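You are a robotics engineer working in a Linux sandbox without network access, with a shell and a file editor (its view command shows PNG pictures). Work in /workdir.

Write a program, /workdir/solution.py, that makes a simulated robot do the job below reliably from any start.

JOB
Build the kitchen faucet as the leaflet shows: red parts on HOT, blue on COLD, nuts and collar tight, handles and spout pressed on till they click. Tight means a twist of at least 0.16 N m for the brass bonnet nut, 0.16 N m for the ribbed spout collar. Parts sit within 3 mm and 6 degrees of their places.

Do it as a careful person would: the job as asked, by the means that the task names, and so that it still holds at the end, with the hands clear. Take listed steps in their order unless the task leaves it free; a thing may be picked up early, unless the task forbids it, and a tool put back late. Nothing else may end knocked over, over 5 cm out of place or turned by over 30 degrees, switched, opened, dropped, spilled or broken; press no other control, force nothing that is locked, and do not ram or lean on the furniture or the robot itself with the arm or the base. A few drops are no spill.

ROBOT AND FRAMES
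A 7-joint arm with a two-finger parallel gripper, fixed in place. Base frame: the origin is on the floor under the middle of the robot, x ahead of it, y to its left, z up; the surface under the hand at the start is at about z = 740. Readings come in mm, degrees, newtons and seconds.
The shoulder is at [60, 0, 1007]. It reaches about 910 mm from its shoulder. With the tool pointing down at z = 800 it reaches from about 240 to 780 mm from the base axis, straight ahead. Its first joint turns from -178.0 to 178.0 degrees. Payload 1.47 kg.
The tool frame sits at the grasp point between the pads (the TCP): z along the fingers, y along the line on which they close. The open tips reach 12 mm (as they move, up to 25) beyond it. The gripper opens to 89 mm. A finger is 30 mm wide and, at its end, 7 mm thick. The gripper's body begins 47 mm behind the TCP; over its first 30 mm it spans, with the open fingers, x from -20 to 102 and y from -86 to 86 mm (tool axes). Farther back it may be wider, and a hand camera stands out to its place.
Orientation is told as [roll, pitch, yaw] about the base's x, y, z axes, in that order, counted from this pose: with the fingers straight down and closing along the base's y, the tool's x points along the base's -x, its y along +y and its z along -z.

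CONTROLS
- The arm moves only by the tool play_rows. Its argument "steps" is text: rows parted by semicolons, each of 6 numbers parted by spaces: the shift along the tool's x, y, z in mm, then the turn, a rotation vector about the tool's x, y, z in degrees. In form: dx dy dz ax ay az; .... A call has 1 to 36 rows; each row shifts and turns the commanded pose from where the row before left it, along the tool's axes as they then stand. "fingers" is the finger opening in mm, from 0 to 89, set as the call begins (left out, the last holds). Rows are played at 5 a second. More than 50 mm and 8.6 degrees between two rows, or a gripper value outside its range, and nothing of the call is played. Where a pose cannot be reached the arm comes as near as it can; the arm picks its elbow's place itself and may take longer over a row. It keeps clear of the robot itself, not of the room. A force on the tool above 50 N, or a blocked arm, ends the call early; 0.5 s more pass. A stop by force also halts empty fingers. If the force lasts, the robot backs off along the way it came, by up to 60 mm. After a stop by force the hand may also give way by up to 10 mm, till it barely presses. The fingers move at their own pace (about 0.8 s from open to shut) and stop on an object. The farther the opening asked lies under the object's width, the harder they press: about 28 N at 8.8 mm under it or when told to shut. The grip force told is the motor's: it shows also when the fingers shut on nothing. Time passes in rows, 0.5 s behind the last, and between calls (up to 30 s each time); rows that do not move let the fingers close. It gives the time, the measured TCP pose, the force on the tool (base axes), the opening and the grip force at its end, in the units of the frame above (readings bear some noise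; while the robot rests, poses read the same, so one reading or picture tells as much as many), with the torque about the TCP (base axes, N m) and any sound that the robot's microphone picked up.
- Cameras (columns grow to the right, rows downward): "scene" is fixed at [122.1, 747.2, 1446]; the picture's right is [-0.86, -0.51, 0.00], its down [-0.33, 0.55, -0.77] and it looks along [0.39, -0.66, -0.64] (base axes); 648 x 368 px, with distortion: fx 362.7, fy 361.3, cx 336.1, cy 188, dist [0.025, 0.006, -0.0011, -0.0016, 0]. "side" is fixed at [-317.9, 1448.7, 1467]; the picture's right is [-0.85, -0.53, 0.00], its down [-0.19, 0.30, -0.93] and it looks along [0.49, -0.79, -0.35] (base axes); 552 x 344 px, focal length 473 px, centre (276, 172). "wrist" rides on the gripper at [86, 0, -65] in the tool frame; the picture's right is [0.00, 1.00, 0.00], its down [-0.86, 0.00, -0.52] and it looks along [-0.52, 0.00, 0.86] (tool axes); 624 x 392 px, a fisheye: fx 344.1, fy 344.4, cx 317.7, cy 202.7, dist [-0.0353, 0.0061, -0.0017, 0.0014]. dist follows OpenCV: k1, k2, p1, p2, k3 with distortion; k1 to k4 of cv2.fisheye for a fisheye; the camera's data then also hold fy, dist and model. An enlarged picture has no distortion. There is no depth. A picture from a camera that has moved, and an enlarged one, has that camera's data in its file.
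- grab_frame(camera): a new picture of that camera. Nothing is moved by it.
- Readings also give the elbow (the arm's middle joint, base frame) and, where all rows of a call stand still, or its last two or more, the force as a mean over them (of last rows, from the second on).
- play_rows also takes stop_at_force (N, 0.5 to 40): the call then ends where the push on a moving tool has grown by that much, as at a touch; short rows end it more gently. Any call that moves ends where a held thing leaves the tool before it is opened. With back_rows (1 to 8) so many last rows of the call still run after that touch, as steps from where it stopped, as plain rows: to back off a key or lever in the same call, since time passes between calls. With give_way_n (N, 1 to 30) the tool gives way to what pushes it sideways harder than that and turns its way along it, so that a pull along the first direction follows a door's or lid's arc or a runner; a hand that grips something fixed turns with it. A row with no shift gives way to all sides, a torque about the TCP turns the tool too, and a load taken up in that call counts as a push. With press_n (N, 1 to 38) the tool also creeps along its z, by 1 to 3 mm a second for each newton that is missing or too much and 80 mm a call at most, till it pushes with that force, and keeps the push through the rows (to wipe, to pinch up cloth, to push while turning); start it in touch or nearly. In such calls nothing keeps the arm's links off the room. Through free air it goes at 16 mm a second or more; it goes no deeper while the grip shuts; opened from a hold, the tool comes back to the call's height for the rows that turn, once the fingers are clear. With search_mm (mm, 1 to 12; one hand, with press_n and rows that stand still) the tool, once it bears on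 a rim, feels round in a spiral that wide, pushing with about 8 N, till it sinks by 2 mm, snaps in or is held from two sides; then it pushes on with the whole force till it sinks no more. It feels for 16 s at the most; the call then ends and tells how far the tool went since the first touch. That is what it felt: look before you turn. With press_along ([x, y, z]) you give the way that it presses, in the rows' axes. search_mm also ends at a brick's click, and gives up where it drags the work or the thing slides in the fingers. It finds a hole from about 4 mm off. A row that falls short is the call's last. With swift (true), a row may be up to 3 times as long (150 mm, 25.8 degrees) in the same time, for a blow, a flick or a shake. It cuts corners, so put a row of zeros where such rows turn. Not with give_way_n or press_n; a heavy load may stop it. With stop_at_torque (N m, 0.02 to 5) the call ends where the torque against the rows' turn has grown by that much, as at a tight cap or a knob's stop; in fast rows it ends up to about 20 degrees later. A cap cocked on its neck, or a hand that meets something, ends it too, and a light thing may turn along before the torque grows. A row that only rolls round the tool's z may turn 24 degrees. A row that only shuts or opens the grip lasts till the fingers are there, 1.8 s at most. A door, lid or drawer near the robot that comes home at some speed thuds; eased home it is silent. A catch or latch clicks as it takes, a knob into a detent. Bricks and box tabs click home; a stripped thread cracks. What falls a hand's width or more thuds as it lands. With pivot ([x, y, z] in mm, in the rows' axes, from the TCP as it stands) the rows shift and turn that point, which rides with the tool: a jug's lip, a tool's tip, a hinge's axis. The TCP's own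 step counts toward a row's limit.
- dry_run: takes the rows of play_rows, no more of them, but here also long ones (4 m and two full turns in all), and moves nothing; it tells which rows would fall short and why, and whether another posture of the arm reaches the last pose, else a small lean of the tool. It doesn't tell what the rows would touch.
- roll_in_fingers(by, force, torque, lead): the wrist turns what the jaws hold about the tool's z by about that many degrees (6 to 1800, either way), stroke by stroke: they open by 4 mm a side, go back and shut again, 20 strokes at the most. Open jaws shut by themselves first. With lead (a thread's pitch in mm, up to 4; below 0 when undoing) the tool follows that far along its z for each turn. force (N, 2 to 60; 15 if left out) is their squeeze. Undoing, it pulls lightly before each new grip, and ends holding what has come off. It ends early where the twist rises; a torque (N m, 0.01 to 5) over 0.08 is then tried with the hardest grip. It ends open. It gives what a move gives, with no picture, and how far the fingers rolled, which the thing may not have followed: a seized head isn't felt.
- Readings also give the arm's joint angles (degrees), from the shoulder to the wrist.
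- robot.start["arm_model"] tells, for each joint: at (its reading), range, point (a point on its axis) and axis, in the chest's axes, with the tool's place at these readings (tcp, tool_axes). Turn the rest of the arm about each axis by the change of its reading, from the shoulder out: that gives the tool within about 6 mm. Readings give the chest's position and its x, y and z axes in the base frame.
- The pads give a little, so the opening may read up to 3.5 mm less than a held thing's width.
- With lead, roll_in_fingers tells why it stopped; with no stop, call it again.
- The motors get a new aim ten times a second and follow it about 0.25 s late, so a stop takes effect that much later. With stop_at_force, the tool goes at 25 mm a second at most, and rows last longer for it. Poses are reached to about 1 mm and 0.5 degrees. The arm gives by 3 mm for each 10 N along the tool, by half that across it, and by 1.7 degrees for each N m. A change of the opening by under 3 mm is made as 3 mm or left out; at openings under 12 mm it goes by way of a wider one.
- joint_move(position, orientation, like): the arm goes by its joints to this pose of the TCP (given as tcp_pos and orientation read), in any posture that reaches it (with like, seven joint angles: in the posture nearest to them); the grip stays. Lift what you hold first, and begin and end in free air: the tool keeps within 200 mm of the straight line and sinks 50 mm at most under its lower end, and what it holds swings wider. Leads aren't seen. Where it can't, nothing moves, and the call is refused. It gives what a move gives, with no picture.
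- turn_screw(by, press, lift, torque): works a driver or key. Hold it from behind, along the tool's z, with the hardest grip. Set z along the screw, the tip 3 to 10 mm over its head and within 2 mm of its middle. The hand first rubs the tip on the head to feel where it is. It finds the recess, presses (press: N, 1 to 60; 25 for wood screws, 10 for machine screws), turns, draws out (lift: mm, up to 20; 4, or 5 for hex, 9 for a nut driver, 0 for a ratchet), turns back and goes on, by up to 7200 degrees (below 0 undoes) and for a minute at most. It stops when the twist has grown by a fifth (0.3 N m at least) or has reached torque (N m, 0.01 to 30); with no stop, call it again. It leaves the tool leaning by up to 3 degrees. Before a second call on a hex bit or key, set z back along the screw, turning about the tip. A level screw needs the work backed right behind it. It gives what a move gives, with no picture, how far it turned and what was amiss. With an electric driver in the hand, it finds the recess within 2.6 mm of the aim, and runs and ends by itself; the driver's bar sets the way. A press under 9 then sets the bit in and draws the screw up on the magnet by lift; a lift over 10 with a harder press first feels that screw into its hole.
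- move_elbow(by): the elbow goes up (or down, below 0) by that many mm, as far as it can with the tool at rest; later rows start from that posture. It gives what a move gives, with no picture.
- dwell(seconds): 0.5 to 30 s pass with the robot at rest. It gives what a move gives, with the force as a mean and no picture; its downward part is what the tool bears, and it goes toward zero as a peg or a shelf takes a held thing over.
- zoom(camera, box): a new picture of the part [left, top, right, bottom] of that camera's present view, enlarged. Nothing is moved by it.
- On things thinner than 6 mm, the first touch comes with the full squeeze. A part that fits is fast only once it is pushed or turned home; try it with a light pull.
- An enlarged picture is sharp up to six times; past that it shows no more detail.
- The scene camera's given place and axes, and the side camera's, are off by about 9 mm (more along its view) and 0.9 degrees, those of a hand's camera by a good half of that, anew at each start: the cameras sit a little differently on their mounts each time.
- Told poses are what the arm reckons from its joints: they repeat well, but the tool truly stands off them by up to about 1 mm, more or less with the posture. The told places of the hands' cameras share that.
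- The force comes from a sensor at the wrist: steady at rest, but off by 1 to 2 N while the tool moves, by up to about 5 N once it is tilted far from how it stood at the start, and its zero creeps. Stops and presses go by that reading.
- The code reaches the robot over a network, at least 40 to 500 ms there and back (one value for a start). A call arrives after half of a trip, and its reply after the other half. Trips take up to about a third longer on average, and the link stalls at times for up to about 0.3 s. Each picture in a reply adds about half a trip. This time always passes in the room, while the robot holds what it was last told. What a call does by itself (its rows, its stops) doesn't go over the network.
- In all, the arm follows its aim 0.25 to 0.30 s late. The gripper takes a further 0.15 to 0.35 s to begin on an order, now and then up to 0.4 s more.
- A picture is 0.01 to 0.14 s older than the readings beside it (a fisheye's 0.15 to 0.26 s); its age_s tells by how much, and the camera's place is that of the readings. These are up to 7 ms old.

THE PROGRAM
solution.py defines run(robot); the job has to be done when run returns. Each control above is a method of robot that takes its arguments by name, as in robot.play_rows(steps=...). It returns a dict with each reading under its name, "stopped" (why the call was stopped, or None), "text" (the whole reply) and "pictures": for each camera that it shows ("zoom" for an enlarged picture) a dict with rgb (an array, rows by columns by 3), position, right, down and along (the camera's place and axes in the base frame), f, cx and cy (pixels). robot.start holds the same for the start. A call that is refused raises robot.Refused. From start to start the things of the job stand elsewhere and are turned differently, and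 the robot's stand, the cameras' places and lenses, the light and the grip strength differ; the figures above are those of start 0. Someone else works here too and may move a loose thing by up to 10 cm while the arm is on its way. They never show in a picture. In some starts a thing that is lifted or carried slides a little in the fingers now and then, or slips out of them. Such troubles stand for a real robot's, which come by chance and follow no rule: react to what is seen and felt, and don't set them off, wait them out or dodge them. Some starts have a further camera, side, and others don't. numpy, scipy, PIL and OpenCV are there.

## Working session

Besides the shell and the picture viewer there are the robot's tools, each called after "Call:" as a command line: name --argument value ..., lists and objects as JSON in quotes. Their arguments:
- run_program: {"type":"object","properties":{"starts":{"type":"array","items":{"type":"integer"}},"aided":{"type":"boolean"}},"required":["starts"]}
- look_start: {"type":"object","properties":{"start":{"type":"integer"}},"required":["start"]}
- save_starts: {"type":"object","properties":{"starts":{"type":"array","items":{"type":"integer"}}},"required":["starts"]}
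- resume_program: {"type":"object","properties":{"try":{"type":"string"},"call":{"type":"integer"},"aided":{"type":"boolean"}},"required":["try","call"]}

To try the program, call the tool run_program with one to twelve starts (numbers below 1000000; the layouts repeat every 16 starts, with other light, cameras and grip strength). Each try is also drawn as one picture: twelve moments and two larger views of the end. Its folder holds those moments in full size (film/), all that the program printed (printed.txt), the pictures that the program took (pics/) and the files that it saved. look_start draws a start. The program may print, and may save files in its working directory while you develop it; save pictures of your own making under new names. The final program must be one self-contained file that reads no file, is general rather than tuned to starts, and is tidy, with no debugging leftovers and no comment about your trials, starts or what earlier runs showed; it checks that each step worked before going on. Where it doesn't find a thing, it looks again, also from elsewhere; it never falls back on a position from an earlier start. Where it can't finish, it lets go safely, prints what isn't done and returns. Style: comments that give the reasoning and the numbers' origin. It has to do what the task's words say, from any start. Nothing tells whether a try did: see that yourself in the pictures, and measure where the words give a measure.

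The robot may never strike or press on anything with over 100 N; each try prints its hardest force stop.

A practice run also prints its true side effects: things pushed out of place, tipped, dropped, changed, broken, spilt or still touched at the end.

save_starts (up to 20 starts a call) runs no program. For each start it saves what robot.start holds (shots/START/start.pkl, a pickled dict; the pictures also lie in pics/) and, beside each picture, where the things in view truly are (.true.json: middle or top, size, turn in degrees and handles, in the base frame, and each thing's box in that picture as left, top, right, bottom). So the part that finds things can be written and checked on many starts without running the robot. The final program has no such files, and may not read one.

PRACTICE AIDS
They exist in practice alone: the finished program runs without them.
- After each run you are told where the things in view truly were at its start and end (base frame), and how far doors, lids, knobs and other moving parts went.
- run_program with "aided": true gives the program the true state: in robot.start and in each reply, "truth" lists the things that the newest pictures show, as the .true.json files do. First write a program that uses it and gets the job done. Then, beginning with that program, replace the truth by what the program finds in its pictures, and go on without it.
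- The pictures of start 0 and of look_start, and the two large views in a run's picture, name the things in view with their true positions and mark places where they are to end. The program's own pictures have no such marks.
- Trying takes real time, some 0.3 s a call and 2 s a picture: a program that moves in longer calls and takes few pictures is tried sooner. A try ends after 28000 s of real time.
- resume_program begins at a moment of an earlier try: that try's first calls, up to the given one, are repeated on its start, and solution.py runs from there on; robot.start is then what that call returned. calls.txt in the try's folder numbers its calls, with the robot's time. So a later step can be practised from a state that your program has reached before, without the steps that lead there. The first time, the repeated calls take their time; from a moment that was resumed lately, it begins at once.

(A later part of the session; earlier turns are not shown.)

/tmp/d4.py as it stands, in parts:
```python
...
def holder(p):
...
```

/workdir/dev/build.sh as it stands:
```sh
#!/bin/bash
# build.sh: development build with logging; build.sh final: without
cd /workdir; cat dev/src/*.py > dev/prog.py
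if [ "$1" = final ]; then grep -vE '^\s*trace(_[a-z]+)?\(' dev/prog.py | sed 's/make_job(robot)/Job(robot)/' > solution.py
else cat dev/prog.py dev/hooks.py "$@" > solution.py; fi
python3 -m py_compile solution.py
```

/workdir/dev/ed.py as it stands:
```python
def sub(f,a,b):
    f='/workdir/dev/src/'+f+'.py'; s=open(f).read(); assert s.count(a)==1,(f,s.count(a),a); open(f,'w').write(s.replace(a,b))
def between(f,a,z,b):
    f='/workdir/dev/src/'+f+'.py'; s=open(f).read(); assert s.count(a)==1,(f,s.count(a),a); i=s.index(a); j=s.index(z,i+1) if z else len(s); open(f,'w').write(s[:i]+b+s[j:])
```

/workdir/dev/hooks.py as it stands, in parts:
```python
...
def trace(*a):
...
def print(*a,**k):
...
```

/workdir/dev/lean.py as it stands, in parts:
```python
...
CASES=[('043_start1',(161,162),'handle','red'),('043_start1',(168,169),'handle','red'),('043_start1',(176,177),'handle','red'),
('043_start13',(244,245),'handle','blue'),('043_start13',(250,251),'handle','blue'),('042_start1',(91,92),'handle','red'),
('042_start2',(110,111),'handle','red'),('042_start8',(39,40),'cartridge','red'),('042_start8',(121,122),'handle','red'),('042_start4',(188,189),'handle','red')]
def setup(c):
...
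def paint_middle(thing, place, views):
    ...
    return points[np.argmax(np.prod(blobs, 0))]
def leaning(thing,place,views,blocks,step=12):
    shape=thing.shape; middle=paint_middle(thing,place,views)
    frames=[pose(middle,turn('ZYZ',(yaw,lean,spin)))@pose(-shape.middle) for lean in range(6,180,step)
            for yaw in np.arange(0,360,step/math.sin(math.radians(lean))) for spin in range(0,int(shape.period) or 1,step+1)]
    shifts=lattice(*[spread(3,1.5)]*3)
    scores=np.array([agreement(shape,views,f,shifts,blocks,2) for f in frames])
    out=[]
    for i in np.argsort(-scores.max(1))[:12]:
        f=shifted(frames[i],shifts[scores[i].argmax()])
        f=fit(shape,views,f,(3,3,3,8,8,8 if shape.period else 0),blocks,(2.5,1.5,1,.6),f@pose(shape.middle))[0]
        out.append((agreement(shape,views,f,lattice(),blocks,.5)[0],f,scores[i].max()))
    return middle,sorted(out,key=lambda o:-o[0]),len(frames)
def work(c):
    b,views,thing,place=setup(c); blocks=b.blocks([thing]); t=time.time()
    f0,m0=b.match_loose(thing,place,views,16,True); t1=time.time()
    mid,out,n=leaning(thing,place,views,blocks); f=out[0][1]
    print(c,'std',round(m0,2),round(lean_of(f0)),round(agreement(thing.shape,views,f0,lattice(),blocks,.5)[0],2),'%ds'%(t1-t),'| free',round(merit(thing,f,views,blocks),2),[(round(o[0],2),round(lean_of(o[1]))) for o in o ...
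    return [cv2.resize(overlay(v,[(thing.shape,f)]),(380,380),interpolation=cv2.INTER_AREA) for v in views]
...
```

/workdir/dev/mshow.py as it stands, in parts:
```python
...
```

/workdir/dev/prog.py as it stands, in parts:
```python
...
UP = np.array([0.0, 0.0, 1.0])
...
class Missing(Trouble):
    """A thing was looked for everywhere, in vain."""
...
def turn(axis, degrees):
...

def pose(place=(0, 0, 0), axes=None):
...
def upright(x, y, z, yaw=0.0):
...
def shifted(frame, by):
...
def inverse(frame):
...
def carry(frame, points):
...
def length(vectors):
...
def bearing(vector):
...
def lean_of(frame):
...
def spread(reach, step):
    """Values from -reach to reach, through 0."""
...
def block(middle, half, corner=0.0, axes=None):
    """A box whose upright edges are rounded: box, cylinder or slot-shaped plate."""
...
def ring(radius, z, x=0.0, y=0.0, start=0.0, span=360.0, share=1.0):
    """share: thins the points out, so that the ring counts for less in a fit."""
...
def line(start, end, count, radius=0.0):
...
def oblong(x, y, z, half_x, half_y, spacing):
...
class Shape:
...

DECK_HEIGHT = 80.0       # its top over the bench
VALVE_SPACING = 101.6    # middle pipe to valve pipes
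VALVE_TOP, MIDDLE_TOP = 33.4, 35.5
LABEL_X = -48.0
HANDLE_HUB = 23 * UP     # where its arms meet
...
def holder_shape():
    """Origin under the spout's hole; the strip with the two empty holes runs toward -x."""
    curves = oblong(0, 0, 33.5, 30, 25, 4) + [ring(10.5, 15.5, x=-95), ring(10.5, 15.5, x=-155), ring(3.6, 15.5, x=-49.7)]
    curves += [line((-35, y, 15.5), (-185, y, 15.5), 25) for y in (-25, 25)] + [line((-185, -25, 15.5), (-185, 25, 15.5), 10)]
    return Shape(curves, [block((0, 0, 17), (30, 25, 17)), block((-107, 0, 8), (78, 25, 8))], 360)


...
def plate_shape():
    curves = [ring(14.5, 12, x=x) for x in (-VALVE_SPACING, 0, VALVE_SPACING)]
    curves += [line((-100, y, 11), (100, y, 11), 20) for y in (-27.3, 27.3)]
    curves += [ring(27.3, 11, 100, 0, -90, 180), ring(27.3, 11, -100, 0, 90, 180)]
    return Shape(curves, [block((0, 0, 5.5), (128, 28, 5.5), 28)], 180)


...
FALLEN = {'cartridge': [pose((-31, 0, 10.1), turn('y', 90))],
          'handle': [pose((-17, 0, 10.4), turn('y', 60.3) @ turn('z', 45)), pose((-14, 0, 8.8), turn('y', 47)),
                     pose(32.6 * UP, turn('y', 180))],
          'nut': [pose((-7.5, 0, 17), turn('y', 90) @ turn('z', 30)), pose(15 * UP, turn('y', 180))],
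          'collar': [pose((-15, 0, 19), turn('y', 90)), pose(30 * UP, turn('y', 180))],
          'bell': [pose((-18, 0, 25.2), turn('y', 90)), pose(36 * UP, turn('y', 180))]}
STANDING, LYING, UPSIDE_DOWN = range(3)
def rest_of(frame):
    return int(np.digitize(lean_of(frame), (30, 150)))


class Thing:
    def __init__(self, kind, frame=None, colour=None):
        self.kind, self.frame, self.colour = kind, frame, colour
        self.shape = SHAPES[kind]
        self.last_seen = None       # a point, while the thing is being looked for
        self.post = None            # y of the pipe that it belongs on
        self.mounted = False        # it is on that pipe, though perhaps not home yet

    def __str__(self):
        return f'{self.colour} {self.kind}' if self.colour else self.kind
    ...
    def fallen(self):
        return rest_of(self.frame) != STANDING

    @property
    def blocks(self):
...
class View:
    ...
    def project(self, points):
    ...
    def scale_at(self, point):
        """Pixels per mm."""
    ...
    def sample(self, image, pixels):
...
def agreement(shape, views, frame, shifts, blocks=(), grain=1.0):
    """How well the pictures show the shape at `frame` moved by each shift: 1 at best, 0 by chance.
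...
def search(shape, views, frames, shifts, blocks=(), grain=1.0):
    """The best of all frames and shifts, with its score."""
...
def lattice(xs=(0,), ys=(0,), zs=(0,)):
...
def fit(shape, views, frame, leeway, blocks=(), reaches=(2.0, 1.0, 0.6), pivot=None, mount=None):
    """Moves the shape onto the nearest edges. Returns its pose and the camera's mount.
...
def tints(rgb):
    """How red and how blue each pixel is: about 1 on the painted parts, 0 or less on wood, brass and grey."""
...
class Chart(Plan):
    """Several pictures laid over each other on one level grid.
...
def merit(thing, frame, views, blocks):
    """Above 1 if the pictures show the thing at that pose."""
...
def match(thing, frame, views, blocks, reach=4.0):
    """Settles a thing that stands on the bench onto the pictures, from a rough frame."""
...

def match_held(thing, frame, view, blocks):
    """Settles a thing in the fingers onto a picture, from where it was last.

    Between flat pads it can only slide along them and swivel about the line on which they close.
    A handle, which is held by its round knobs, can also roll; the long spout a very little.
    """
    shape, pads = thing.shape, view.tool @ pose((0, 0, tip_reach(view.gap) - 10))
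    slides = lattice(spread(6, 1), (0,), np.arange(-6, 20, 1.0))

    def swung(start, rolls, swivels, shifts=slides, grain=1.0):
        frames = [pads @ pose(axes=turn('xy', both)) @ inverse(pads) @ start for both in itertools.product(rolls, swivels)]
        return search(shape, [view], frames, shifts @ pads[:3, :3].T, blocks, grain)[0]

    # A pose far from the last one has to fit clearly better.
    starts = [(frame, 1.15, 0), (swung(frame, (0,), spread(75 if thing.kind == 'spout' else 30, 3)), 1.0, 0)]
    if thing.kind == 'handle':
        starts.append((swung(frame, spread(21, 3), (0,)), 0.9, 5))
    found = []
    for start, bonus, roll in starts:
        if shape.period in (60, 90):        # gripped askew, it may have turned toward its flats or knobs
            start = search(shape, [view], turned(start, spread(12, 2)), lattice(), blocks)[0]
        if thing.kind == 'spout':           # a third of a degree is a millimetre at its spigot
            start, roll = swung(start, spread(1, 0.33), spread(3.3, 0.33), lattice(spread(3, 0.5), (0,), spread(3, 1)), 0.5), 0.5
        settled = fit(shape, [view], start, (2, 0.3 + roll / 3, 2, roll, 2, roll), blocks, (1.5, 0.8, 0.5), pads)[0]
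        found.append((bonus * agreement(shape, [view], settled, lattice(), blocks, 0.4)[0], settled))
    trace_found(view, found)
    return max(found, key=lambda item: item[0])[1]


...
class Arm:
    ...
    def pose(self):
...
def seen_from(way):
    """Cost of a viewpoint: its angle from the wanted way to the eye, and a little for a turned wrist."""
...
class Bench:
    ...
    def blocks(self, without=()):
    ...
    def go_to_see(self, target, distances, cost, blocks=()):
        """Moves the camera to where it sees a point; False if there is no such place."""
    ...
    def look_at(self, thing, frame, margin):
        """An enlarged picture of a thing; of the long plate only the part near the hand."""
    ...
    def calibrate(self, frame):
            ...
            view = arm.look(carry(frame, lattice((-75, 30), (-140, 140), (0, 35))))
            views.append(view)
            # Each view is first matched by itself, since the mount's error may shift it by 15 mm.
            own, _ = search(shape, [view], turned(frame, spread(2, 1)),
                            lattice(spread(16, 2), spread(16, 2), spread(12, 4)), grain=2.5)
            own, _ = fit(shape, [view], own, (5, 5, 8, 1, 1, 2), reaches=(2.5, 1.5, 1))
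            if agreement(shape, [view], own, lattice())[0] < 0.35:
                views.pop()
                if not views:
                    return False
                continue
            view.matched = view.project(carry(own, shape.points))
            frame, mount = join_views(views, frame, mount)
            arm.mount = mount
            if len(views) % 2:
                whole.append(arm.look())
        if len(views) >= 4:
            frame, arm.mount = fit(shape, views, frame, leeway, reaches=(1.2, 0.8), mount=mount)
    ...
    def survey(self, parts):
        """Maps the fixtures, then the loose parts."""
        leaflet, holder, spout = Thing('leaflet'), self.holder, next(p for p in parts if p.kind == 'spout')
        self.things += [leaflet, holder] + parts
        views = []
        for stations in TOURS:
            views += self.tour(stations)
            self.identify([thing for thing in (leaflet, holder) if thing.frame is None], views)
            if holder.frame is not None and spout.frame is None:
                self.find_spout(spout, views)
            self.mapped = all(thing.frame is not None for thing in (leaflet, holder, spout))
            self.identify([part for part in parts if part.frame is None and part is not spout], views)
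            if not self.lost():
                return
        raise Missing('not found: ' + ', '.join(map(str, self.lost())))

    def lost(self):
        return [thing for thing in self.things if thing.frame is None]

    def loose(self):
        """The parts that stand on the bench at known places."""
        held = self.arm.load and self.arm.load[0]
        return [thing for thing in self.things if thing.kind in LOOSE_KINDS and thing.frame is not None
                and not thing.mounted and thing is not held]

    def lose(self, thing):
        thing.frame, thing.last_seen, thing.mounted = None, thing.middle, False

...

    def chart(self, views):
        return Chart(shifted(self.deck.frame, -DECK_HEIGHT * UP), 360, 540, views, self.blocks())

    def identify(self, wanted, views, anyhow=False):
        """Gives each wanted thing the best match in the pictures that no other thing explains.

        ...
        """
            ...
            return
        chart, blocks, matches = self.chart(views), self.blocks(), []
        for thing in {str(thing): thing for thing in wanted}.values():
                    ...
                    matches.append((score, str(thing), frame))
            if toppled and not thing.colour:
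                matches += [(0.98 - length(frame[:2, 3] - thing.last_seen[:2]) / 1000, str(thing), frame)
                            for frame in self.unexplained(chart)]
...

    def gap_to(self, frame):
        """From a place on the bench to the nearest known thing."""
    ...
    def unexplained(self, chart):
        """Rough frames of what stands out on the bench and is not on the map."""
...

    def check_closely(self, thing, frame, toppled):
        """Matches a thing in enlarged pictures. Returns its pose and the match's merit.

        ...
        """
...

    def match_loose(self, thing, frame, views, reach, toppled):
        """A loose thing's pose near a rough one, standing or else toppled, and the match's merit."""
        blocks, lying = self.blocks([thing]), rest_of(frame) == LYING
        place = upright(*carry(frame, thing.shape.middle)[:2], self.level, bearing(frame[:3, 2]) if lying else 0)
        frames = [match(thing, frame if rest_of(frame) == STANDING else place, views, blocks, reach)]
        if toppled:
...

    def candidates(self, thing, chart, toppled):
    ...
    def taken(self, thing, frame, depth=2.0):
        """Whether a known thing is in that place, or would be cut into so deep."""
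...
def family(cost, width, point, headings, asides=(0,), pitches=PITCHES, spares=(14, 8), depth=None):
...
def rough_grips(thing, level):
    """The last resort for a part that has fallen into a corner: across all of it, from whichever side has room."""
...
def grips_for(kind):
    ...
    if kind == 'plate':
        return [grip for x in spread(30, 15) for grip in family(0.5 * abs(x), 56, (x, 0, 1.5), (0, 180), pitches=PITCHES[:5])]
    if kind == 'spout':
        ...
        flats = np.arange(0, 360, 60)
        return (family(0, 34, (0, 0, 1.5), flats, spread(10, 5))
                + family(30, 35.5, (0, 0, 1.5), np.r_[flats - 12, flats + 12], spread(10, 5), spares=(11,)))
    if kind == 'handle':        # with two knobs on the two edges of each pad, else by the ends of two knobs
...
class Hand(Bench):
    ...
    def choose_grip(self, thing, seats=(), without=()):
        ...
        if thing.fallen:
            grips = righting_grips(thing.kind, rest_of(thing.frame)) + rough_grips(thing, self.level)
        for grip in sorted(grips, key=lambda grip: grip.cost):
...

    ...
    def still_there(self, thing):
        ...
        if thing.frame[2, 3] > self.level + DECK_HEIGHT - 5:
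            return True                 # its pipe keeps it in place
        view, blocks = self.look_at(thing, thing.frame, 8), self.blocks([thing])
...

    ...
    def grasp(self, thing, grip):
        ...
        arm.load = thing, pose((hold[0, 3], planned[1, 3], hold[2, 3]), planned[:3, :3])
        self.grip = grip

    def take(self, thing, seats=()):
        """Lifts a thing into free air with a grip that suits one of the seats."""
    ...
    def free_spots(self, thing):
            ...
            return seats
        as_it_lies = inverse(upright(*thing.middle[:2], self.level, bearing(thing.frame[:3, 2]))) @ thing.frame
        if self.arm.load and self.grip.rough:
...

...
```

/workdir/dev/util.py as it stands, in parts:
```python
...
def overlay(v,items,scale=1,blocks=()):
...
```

View /tmp/a.png

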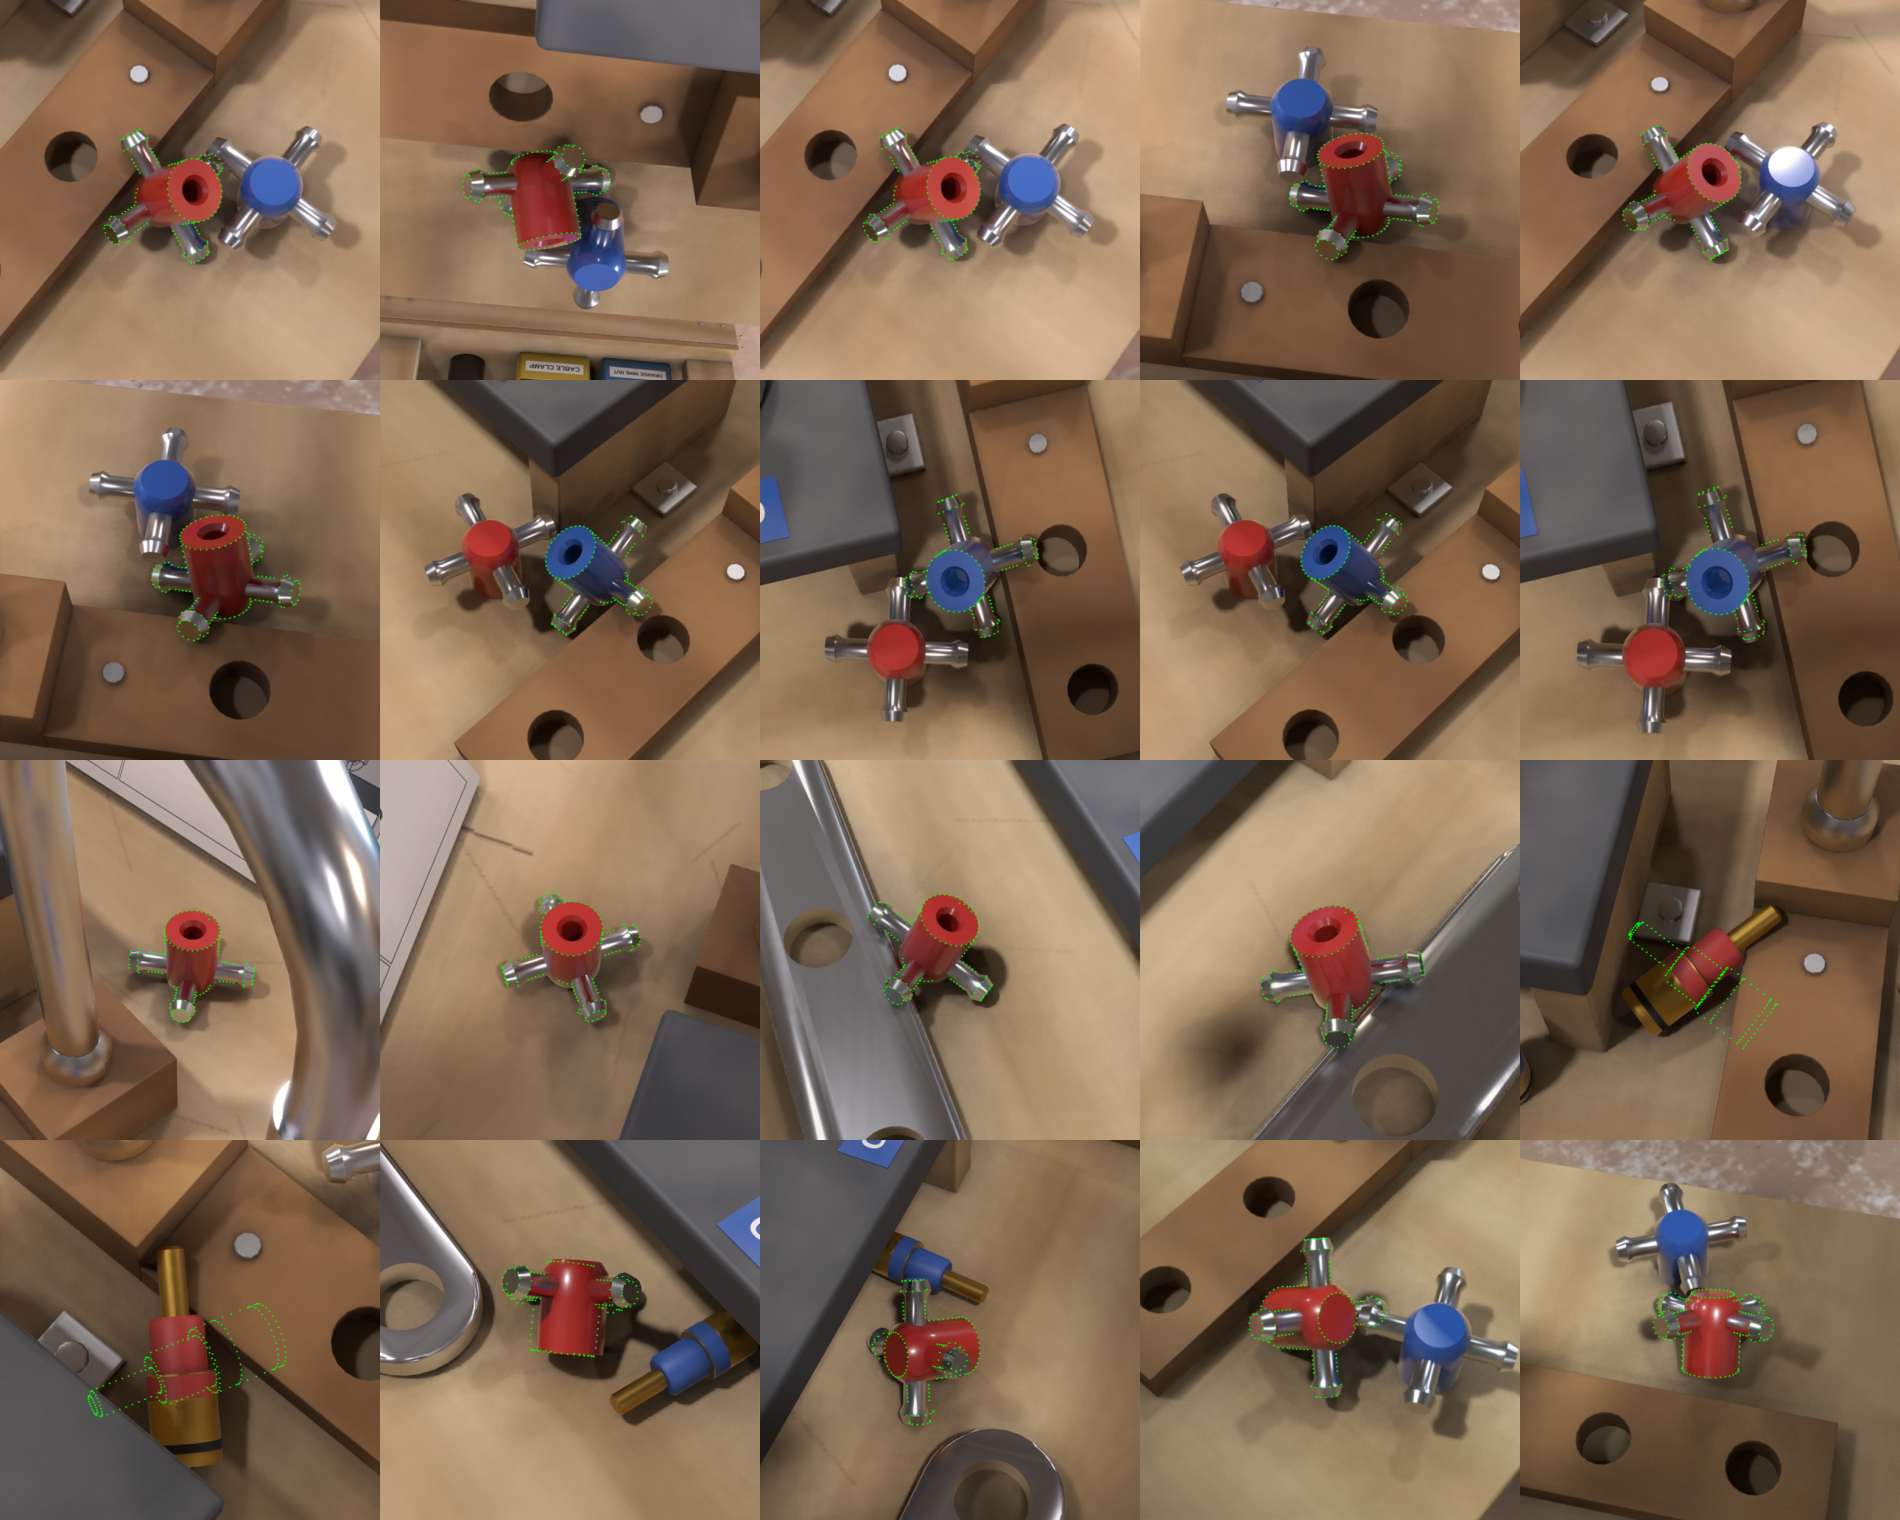

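```bash
cd /workdir/dev && sed -i 's/def leaning(thing,place,views,blocks,step=12)/def leaning(thing,place,views,blocks,step=15)/; s/range(6,180,step)/range(8,180,step)/; s/or 1,step+1)/or 1,step)/; s/shifts=lattice(\*\[spread(3,1.5)\]\*3)/shifts=lattice(spread(6,2),spread(6,2),np.arange(-10,3,2))/; s/shifts,blocks,2) for f/shifts,blocks,2.5) for f/; s/(2.5,1.5,1,.6),f@/(3,2,1.5,1,.6),f@/; s/\[(round(o\[0\],2),/[(float(round(o[0],2)),/' lean.py && OMP_NUM_THREADS=1 python3 lean.py
```

```text
('043_start1', (161, 162), 'handle', 'red') std 0.54 0 0.09 10s | free 2.01 [(0.49, 148), (0.34, 146), (0.25, 156), (0.24, 159), (0.22, 149)] mid [-1.47  0.64 -3.41] low -0.5 1134 32s
('043_start1', (176, 177), 'handle', 'red') std 0.48 0 0.08 10s | free 2.38 [(0.61, 148), (0.29, 148), (0.28, 148), (0.28, 149), (0.25, 145)] mid [-2.02  1.35 -2.65] low 0.6 1134 33s
('043_start1', (168, 169), 'handle', 'red') std 0.52 0 0.08 8s | free 2.31 [(0.59, 148), (0.59, 148), (0.28, 148), (0.27, 149), (0.25, 153)] mid [-1.25  1.66 -2.35] low 0.9 1134 33s
('043_start13', (244, 245), 'handle', 'blue') std 0.84 0 0.14 10s | free 1.84 [(0.45, 147), (0.34, 144), (0.33, 147), (0.32, 147), (0.26, 145)] mid [ 2.97 -4.53 -6.43] low -1.5 1134 34s
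('043_start13', (250, 251), 'handle', 'blue') std 0.82 0 0.14 10s | free 1.76 [(0.39, 147), (0.32, 147), (0.32, 147), (0.31, 144), (0.26, 145)] mid [ 2.61 -4.6  -5.16] low -2.8 1134 32s
('042_start2', (110, 111), 'handle', 'red') std 0.56 0 0.09 9s | free 2.26 [(0.55, 157), (0.55, 157), (0.29, 159), (0.25, 157), (0.23, 168)] mid [-0.62 -0.71 -4.14] low -0.9 1134 32s
('042_start8', (39, 40), 'cartridge', 'red') std 1.32 90 0.3 4s | free 1.16 [(0.18, 24), (0.17, 97), (0.16, 23), (0.16, 88), (0.15, 24)] mid [-2.97 -0.14 -6.05] low -28.1 189 7s
('042_start1', (91, 92), 'handle', 'red') std 1.74 180 0.28 9s | free 2.15 [(0.46, 179), (0.44, 180), (0.44, 180), (0.34, 179), (0.28, 178)] mid [-0.14 -0.21 -5.17] low -1.6 1134 32s
('042_start8', (121, 122), 'handle', 'red') std 1.35 60 0.33 9s | free 1.49 [(0.34, 59), (0.27, 65), (0.26, 63), (0.25, 57), (0.22, 58)] mid [-1.57 -2.45  1.32] low -5.2 1134 31s
('042_start4', (188, 189), 'handle', 'red') std 0.52 0 0.08 9s | free 1.3 [(0.28, 50), (0.22, 52), (0.21, 55), (0.2, 38), (0.18, 41)] mid [-4.19 -0.65 -0.24] low -1.6 1134 30s
```

```bash
cd /workdir/dev && cat > x.py <<'EOF'
from lean import *
b,views,thing,place=setup(CASES[7]); blocks=b.blocks([thing]); shape=thing.shape
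f0,m0=b.match_loose(thing,place,views,16,True)
mid=paint_middle(thing,place,views); print(mid,carry(f0,shape.middle),b.level, bearing(f0[:3,2]))
for g in (2.5,1.5,1,.5): print(g,agreement(shape,views,f0,lattice(),blocks,g))
f=fit(shape,views,f0,(3,3,3,8,8,0),blocks,(3,2,1.5,1,.6),f0@pose(shape.middle))[0]
print(lean_of(f),carry(f,shape.middle),[agreement(shape,views,f,lattice(),blocks,g) for g in (2.5,1.5,1,.5)])
cv2.imwrite('/tmp/a.png',np.hstack([cv2.resize(overlay(v,[(shape,ff)],blocks=blocks),(480,480)) for ff in (f0,f) for v in views])[...,::-1])
EOF
python3 x.py
```

```text
[554.79 232.52 752.23] [553.85 232.14 752.33] 742.233829849133 5.194847770106455
2.5 [0.13]
1.5 [0.26]
1 [0.32]
0.5 [0.3]
76.77504547954011 [556.22 232.06 753.  ] [array([0.08]), array([0.13]), array([0.19]), array([0.27])]
```

View /tmp/a.png

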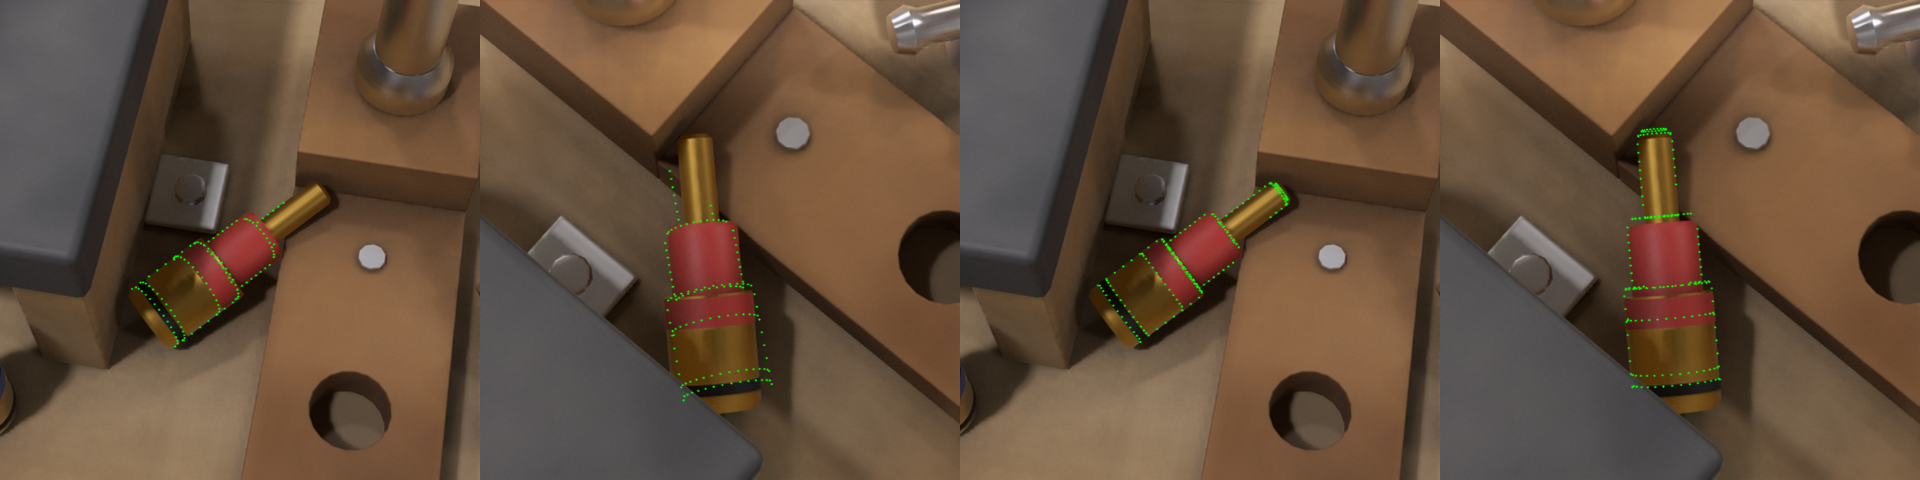

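```bash
cd /workdir/dev && python3 - <<'EOF'
s=open('lean.py').read()
a=s.index('def leaning'); z=s.index('def work')
s=s[:a]+'''def leaning(thing,place,views,blocks):
    shape=thing.shape; middle=paint_middle(thing,place,views); grain=2 if shape.period else 1; step=6*grain
    frames=[pose(middle,turn('ZYZ',(yaw,lean,spin)))@pose(-shape.middle) for lean in range(6,180,step)
            for yaw in np.arange(0,360,step/math.sin(math.radians(lean))) for spin in range(0,int(shape.period) or 1,13)]
    shifts=grain*lattice(spread(3,1),spread(3,1),np.arange(-4,3))
    res=sorted((search(shape,views,[f],shifts,blocks,grain) for f in frames),key=lambda r:-r[1])
    out=[]
    for f,sc in res[:12]:
        f=fit(shape,views,f,(3,3,3,8,8,8 if shape.period else 0),blocks,(1.5*grain,grain,1,.6),f@pose(shape.middle))[0]
        out.append((agreement(shape,views,f,lattice(),blocks,.5)[0],f,sc))
    return middle,sorted(out,key=lambda o:-o[0]),len(frames)
'''+s[z:]
open('lean.py','w').write(s)
EOF
OMP_NUM_THREADS=1 python3 lean.py
```

```text
('043_start1', (176, 177), 'handle', 'red') std 0.48 0 0.08 9s | free 2.38 [(0.61, 148), (0.61, 148), (0.29, 149), (0.29, 148), (0.28, 149)] mid [-2.02  1.35 -2.65] low 0.6 2072 57s
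('043_start1', (161, 162), 'handle', 'red') std 0.54 0 0.09 9s | free 2.11 [(0.54, 149), (0.47, 148), (0.36, 150), (0.28, 142), (0.25, 162)] mid [-1.21  0.67 -3.56] low -0.2 2072 57s
('043_start1', (168, 169), 'handle', 'red') std 0.52 0 0.08 9s | free 2.31 [(0.59, 148), (0.59, 148), (0.59, 148), (0.54, 149), (0.36, 153)] mid [-1.25  1.65 -2.35] low 0.9 2072 60s
('043_start13', (244, 245), 'handle', 'blue') std 0.84 0 0.14 9s | free 1.85 [(0.45, 147), (0.44, 147), (0.44, 147), (0.32, 147), (0.31, 148)] mid [ 3.   -4.51 -6.41] low -1.5 2072 61s
('042_start2', (110, 111), 'handle', 'red') std 0.56 0 0.09 10s | free 2.26 [(0.55, 157), (0.55, 157), (0.54, 157), (0.54, 157), (0.33, 153)] mid [-0.62 -0.74 -4.12] low -0.8 2072 53s
('043_start13', (250, 251), 'handle', 'blue') std 0.82 0 0.14 9s | free 1.85 [(0.42, 147), (0.42, 147), (0.31, 144), (0.31, 150), (0.31, 143)] mid [ 2.52 -4.84 -5.16] low -2.1 2072 57s
('042_start8', (39, 40), 'cartridge', 'red') std 1.32 90 0.3 4s | free 0.84 [(0.29, 75), (0.29, 75), (0.29, 75), (0.28, 82), (0.28, 82)] mid [ 1.68 -0.42  0.67] low -6.7 1158 36s
('042_start1', (91, 92), 'handle', 'red') std 1.74 180 0.28 9s | free 2.2 [(0.45, 180), (0.45, 180), (0.44, 180), (0.43, 179), (0.37, 175)] mid [-0.23 -0.06 -5.28] low -1.6 2072 55s
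('042_start8', (121, 122), 'handle', 'red') std 1.35 60 0.33 8s | free 1.42 [(0.34, 60), (0.33, 62), (0.26, 63), (0.25, 57), (0.25, 55)] mid [-1.73 -2.68  1.63] low -4.8 2072 53s
('042_start4', (188, 189), 'handle', 'red') std 0.52 0 0.08 9s | free 1.77 [(0.46, 47), (0.3, 48), (0.29, 48), (0.28, 47), (0.24, 44)] mid [-4.14 -0.06  0.33] low -1.2 2072 58s
```

```bash
cd /workdir; grep -H -A1 "^spout" runs/043_start*/printed.txt | cut -c1-150
```

```text
runs/043_start1/printed.txt:spout travel [  47 -114   49]
runs/043_start1/printed.txt-views 187
--
runs/043_start13/printed.txt:spout lift [  30 -223  -22]
runs/043_start13/printed.txt-views 270
--
runs/043_start2/printed.txt:spout travel [-2  2 66]
runs/043_start2/printed.txt-views 183
--
runs/043_start4/printed.txt:spout the spout is not where it was
--
runs/043_start5/printed.txt:spout cannot access local variable 'spout' where it is not associated with a value
--
runs/043_start6/printed.txt:spout travel [-34  -6  65]
runs/043_start6/printed.txt-views 177
```

```bash
cd /workdir/dev && W=620 C=3 python3 mshow.py 043_start1:186:- 043_start2:182:- 043_start6:176:- 043_start1:187:- 043_start2:183:- 043_start6:177:- ; grep -H "slipped" ../runs/0{3[6-9],4[14]}_start*/printed.txt | cut -c1-140
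```

```text
../runs/037_start66/printed.txt:bell: the bell slipped out of the fingers; trying again
../runs/037_start69/printed.txt:bell: the bell slipped out of the fingers; trying again
../runs/037_start74/printed.txt:nut: the nut slipped out of the fingers; trying again
../runs/037_start75/printed.txt:bell: the bell slipped out of the fingers; trying again
../runs/037_start77/printed.txt:plate: the plate slipped out of the fingers; trying again
../runs/038_start5/printed.txt:bell the bell slipped out of the fingers
../runs/041_start84/printed.txt:red cartridge: the red cartridge slipped out of the fingers; trying again
../runs/041_start85/printed.txt:nut: the nut slipped out of the fingers; trying again
../runs/041_start87/printed.txt:plate: the plate slipped out of the fingers; trying again
../runs/041_start87/printed.txt:nut: the nut slipped out of the fingers; trying again
../runs/041_start88/printed.txt:plate: the plate slipped out of the fingers; trying again
../runs/041_start88/printed.txt:red cartridge: the red cartridge slipped out of the fingers; trying again
../runs/044_start103/printed.txt:bell: the bell slipped out of the fingers; trying again
../runs/044_start104/printed.txt:nut: the nut slipped out of the fingers; trying again
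../runs/044_start105/printed.txt:nut: the nut slipped out of the fingers; trying again
../runs/044_start105/printed.txt:bell: the bell slipped out of the fingers; trying again
../runs/044_start110/printed.txt:bell: the bell slipped out of the fingers; trying again
../runs/044_start111/printed.txt:nut: the nut slipped out of the fingers; trying again
../runs/044_start111/printed.txt:bell: the bell slipped out of the fingers; trying again
```

View /tmp/a.png

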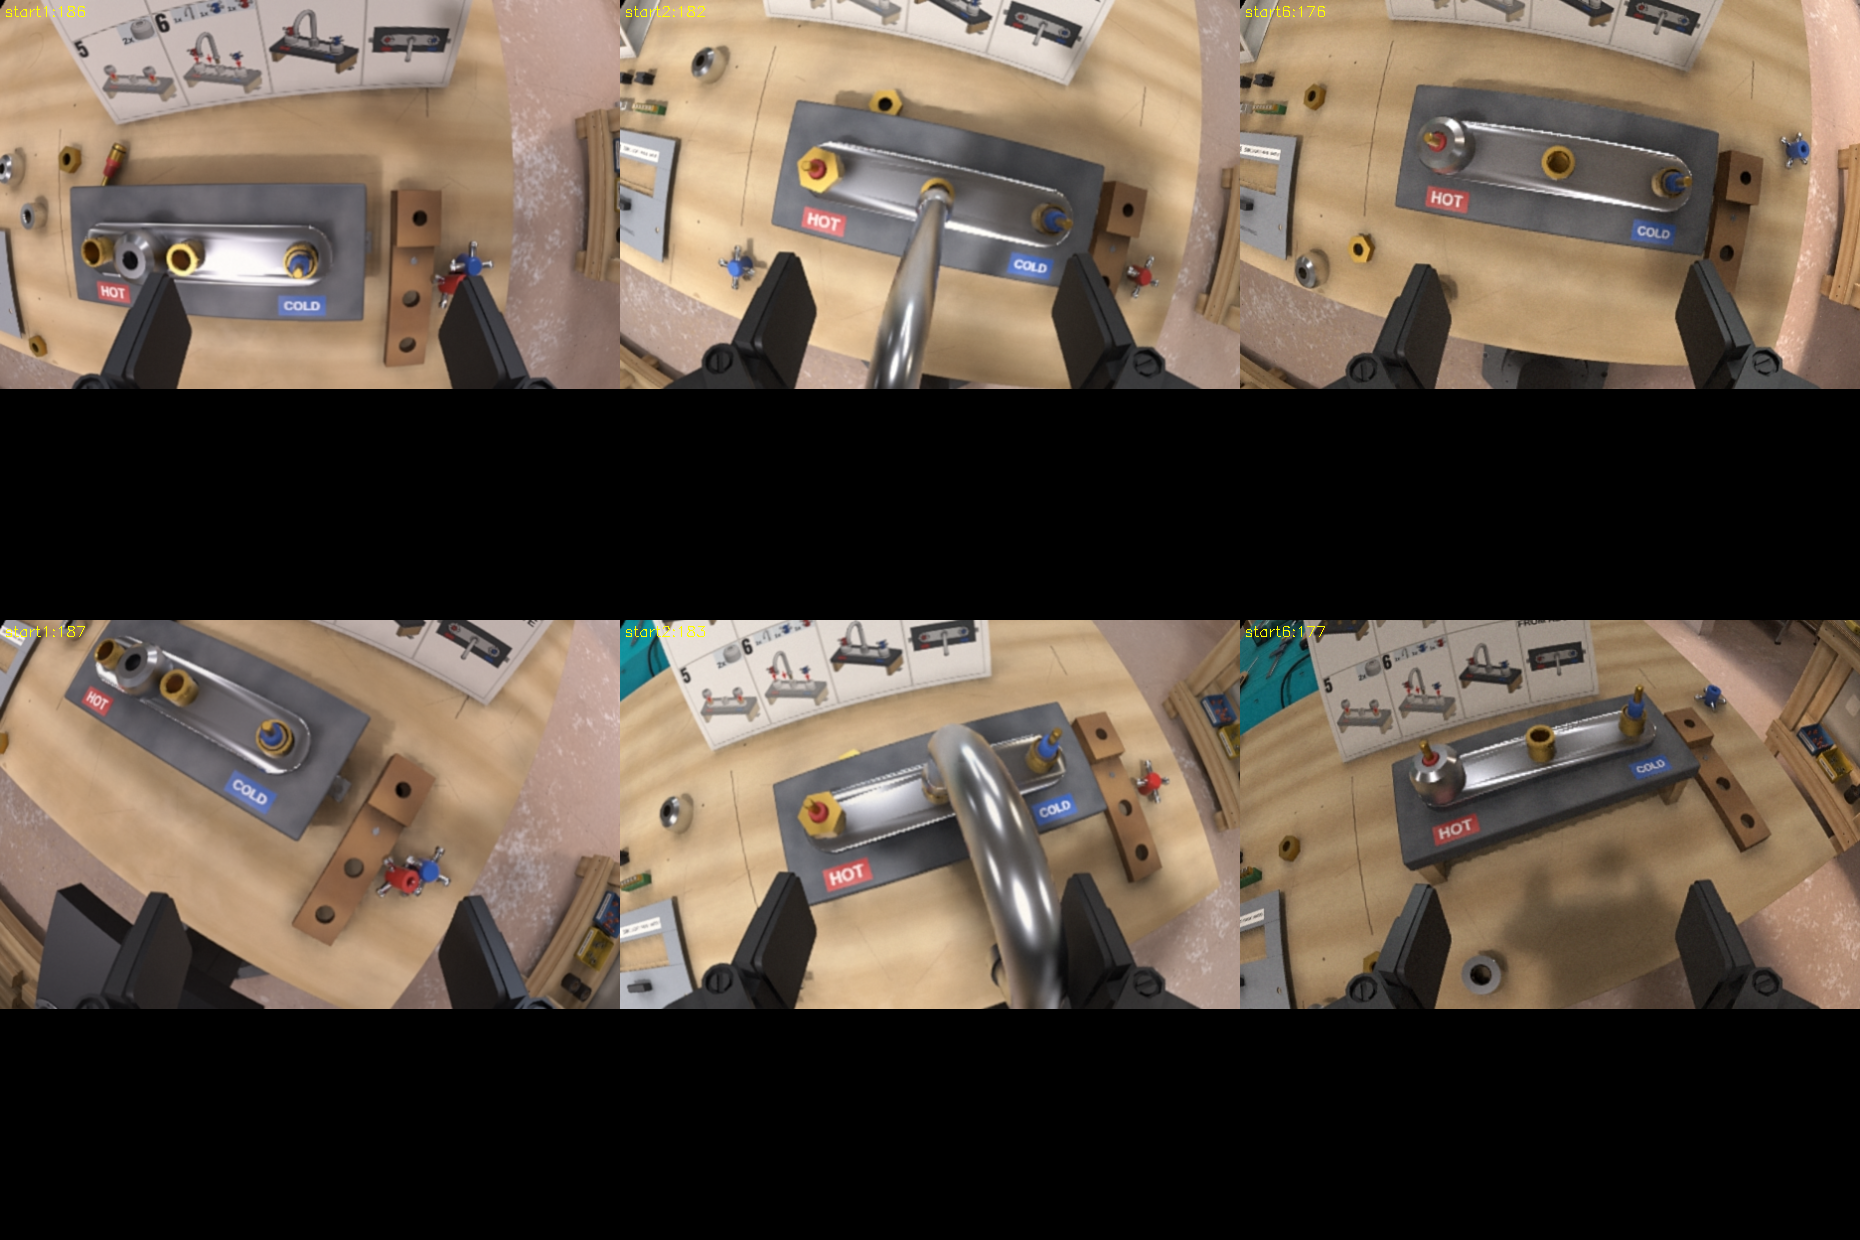

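```bash
cd /workdir/dev && python3 - <<'EOF'
from ed import *
sub('30_shapes',"return int(np.digitize(lean_of(frame), (30, 150)))","return int(np.digitize(lean_of(frame), (30, 120)))")
sub('30_shapes',"""        self.mounted = False        # it is on that pipe, though perhaps not home yet
""","""        self.mounted = False        # it is on that pipe, though perhaps not home yet
        self.propped = False        # it leans on something
""")
sub('30_shapes',"return rest_of(self.frame) != STANDING\n","return self.propped or rest_of(self.frame) != STANDING\n")
sub('30_shapes',"""DECK_HEIGHT = 80.0       # its top over the bench
""","""DECK_HEIGHT = 80.0       # its top over the bench
STRIP_HEIGHT = 15.5      # the low part of the spout's holder
PLATE_HEIGHT = 12.0
""")
between('30_shapes',"    curves = oblong(0, 0, 33.5, 30, 25, 4)","    return Shape(curves, [block((0, 0, 17)","""    z = STRIP_HEIGHT
    curves = oblong(0, 0, 33.5, 30, 25, 4) + [ring(10.5, z, x=-95), ring(10.5, z, x=-155), ring(3.6, z, x=-49.7)]
    curves += [line((-35, y, z), (-185, y, z), 25) for y in (-25, 25)] + [line((-185, -25, z), (-185, 25, z), 10)]
""")
sub('30_shapes',"ring(14.5, 12, x=x)","ring(14.5, PLATE_HEIGHT, x=x)")
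sub('45_finding','''def match_held(''','''def middle_of_paint(thing, place, views):
    """The point near a place on the bench where the pictures agree on a patch of the thing's colour."""
    points, shares = carry(place, lattice(spread(24, 2), spread(24, 2), np.arange(8, 48, 2))), 1.0
    for view in views:
        painted = np.float32(tints(view.rgb)[thing.colour] > 0.2)
        shares = shares * view.sample(cv2.GaussianBlur(painted, (0, 0), 7 * view.scale_at(place[:3, 3])), view.project(points)[None])[0]
    return points[shares.argmax()]


def match_propped(thing, place, views, blocks):
    """Settles a thing that leans on something onto pictures from two sides, by trying it every way round."""
    shape, grain = thing.shape, 1 if thing.kind == 'cartridge' else 2       # its rings lie close together
    if thing.colour:    # the paint that shows lies a little over its middle
        middle, shifts = middle_of_paint(thing, place, views), grain * lattice(spread(3, 1), spread(3, 1), range(-4, 3))
    else:
        middle, shifts = carry(place, shape.middle), grain * lattice(spread(5, 1), spread(5, 1), range(8))
    frames = [pose(middle, turn('ZYZ', (yaw, lean, spin))) @ pose(-shape.middle) for lean in range(6, 180, 6 * grain)
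              for yaw in np.arange(0, 360, 6 * grain / math.sin(math.radians(lean))) for spin in range(0, int(shape.period) or 1, 13)]
    rough = sorted((search(shape, views, [frame], shifts, blocks, grain) for frame in frames), key=lambda item: -item[1])
    leeway, reaches = (3, 3, 3, 8, 8, 8 if shape.period else 0), (1.5 * grain, grain, 1, 0.6)
    found = [fit(shape, views, frame, leeway, blocks, reaches, frame @ pose(shape.middle))[0] for frame, _ in rough[:12]]
    return max(found, key=lambda frame: agreement(shape, views, frame, lattice(), blocks, 0.5)[0])


def match_held(''')
sub('60_bench',"thing.frame, thing.last_seen, thing.mounted = None, thing.middle, False","thing.frame, thing.last_seen, thing.mounted, thing.propped = None, thing.middle, False, False")
sub('60_bench','''            if not self.lost():
                return
        raise Missing('not found: ' + ', '.join(map(str, self.lost())))

    def search_plan''','''            if not self.lost():
                return
        # A part that falls may also come to rest on a fixture, or leaning on something.
        for ledge in self.ledges():
            self.identify([thing for thing in self.lost() if thing.kind != 'spout'], views, True, ledge)
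        for thing in self.lost():
            if thing.kind in FALLEN:
                self.find_propped(thing, views)
        if self.lost():
            raise Missing('not found: ' + ', '.join(map(str, self.lost())))

    def search_plan''')
between('60_bench','    def chart(self, views):','    def identify','''    def ledges(self):
        """Frames and half sizes for charts of the holder's strip, the plate on the deck, and the deck."""
        return ((self.holder.frame @ pose((-107, 0, STRIP_HEIGHT)), 105, 50),
                (self.deck.frame @ pose(PLATE_HEIGHT * UP), 55, 155), (self.deck.frame, 90, 185))

    def ground(self, thing, frame):
        """The level of what a thing in that pose rests on."""
        levels = self.level + np.array([0, STRIP_HEIGHT, DECK_HEIGHT, DECK_HEIGHT + PLATE_HEIGHT])
        return levels[np.abs(levels - carry(frame, thing.shape.skin)[:, 2].min()).argmin()]

    def chart(self, views, ledge=None):
        return Chart(*(ledge or (shifted(self.deck.frame, -DECK_HEIGHT * UP), 360, 540)), views, self.blocks())

''')
sub('60_bench',"def identify(self, wanted, views, anyhow=False):","def identify(self, wanted, views, anyhow=False, ledge=None):")
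sub('60_bench',"chart, blocks, matches = self.chart(views), self.blocks(), []","chart, blocks, matches = self.chart(views, ledge), self.blocks(), []")
sub('60_bench',"            if toppled and not thing.colour:\n","            if toppled and not thing.colour and not ledge:\n")
between('60_bench','    def check_closely(','        if not views:\n            return frame, 0.0','''    def close_views(self, thing, frame, margin, toppled):
        """Enlarged pictures. From above, the two ends of a part on its side look alike, so that is seen from two sides."""
        middle, views = carry(frame, thing.shape.middle), []
        sides = bearing(self.arm.kinematics.shoulder - middle) + np.array([45, -45])
        for way in [turn('z', side) @ turn('y', 35) @ UP for side in sides] if toppled else [UP]:
            if self.go_to_see(middle, (300, 350, 400, 460), seen_from(way), self.blocks()):
                views.append(self.look_at(thing, frame, margin))
        return views

    def find_propped(self, thing, views):
        """Tries the likely places nearest to where it was last. Among so many poses, the match has to be a clear one."""
        chart, blocks = self.chart(views), self.blocks()
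        places = self.candidates(thing, chart, True) + ([] if thing.colour else self.unexplained(chart))
        places.sort(key=lambda place: length(place[:2, 3] - thing.last_seen[:2]))
        for place in [place for place in places if self.gap_to(place) > -5][:4]:
            close = self.close_views(thing, place, 32, True)
            if len(close) == 2:
                frame = match_propped(thing, place, close, blocks)
                trace('propped', thing, close[-1].number, frame[:2, 3], round(lean_of(frame)), round(merit(thing, frame, close, blocks), 2))
                if merit(thing, frame, close, blocks) > 1.3 and not self.taken(thing, frame, 8):
                    thing.frame, thing.propped = frame, True
                    return

    def check_closely(self, thing, frame, toppled):
        """Matches a thing in enlarged pictures. Returns its pose and the match's merit."""
        reach = 16 if toppled or thing.colour else 6
        views = self.close_views(thing, frame, 2 * reach, toppled)
''')
sub('60_bench',"place = upright(*carry(frame, thing.shape.middle)[:2], self.level, bearing(frame[:3, 2]) if lying else 0)","place = upright(*carry(frame, thing.shape.middle)[:2], self.ground(thing, frame), bearing(frame[:3, 2]) if lying else 0)")
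sub('60_bench',"frames = [match(thing, frame if rest_of(frame) == STANDING else place, views, blocks, reach)]","frames = [match(thing, frame if rest_of(frame) == STANDING or thing.propped else place, views, blocks, reach)]")
sub('80_hand',"rough_grips(thing, self.level)","rough_grips(thing, self.ground(thing, thing.frame))")
sub('80_hand',"        as_it_lies = inverse(upright(*thing.middle[:2], self.level, bearing(thing.frame[:3, 2]))) @ thing.frame","        as_it_lies = inverse(upright(*thing.middle[:2], self.ground(thing, thing.frame), bearing(thing.frame[:3, 2]))) @ thing.frame")
sub('80_hand',"        self.grip = grip\n\n    def take","        self.grip, thing.propped = grip, False\n\n    def take")
sub('70_grips',"56, (x, 0, 1.5)","56, (x, 0, 2)")
sub('70_grips',"family(0, 34, (0, 0, 1.5), flats","family(0, 34, (0, 0, 2.2), flats")
sub('70_grips',"family(30, 35.5, (0, 0, 1.5),","family(30, 35.5, (0, 0, 2.2),")
sub('80_hand',"return True                 # its pipe keeps it in place","return True                 # up on the deck, where as a rule its pipe keeps it in place")
EOF
cd .. && dev/build.sh && cd dev && grep -n "" ../runs/043_start1/log.txt | sed -n '/bell/p' | head -40
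```

```text
223:grip bell 1.2 (0, 50, 64, 0)
224:grip bell 1.2 (0, 50, 64, 0)
226:close bell 98 1.81 [ 1.55 -0.15  0.  ] 0.0
228:close bell 99 1.89 [-0.13 -0.43  0.  ] 0.0
229:  in hand bell 100 1.3 [0.84 0.73] [0.15 0.12 0.03] [-0.    0.31  0.  ]
238:checked bell 104 [577.57 475.14] 0 1.85
239:grip bell 1.2 (0, 50, 64, 0)
240:!! OK bell lift [ 99 361  -1] lean 0 t 39 views 100 104
241:grip bell 0.9 (0, 50, 64, 0)
242:grip bell 0.9 (0, 50, 64, 0)
244:close bell 106 1.79 [1.33 0.21 0.  ] 0.0
246:close bell 107 1.88 [0.29 0.29 0.  ] 0.0
247:  in hand bell 108 1.47 [0.88 0.77] [-0.07 -0.    0.12] [ 0.   -0.18  0.  ]
251:checked bell 112 [292.56 448.62] 0 0.58
254:checked bell 114 [577.07 323.86] 0 0.69
258:checked bell 116 [442.87 136.87] 0 0.22
261:checked bell 118 [451.19  76.8 ] 0 0.36
266:checked bell 120 [462.29 290.87] 0 0.21
269:checked bell 122 [322.21 177.43] 0 0.13
276:checked bell 124 [275.74 110.67] 0 0.07
286:checked bell 126 [614.89 328.32] 0 0.12
299:checked bell 128 [ 565.87 -200.53] 0 0.11
314:checked bell 132 [292.97 448.72] 0 0.65
318:checked bell 134 [436.84 141.99] 0 0.16
320:checked bell 136 [443.31  86.62] 0 0.16
324:checked bell 138 [576.82 323.77] 0 0.7
331:checked bell 140 [ 565.44 -201.32] 0 0.11
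340:checked bell 148 [428.81 183.52] 0 0.2
342:checked bell 150 [550.77 167.22] 0 0.15
345:checked bell 152 [451.04  91.68] 0 0.32
347:checked bell 154 [433.77  35.6 ] 0 0.14
348:!!  not found: bell
351:!! FAILED bell travel [ 0 45 94] ? not found: bell views 108 154
```

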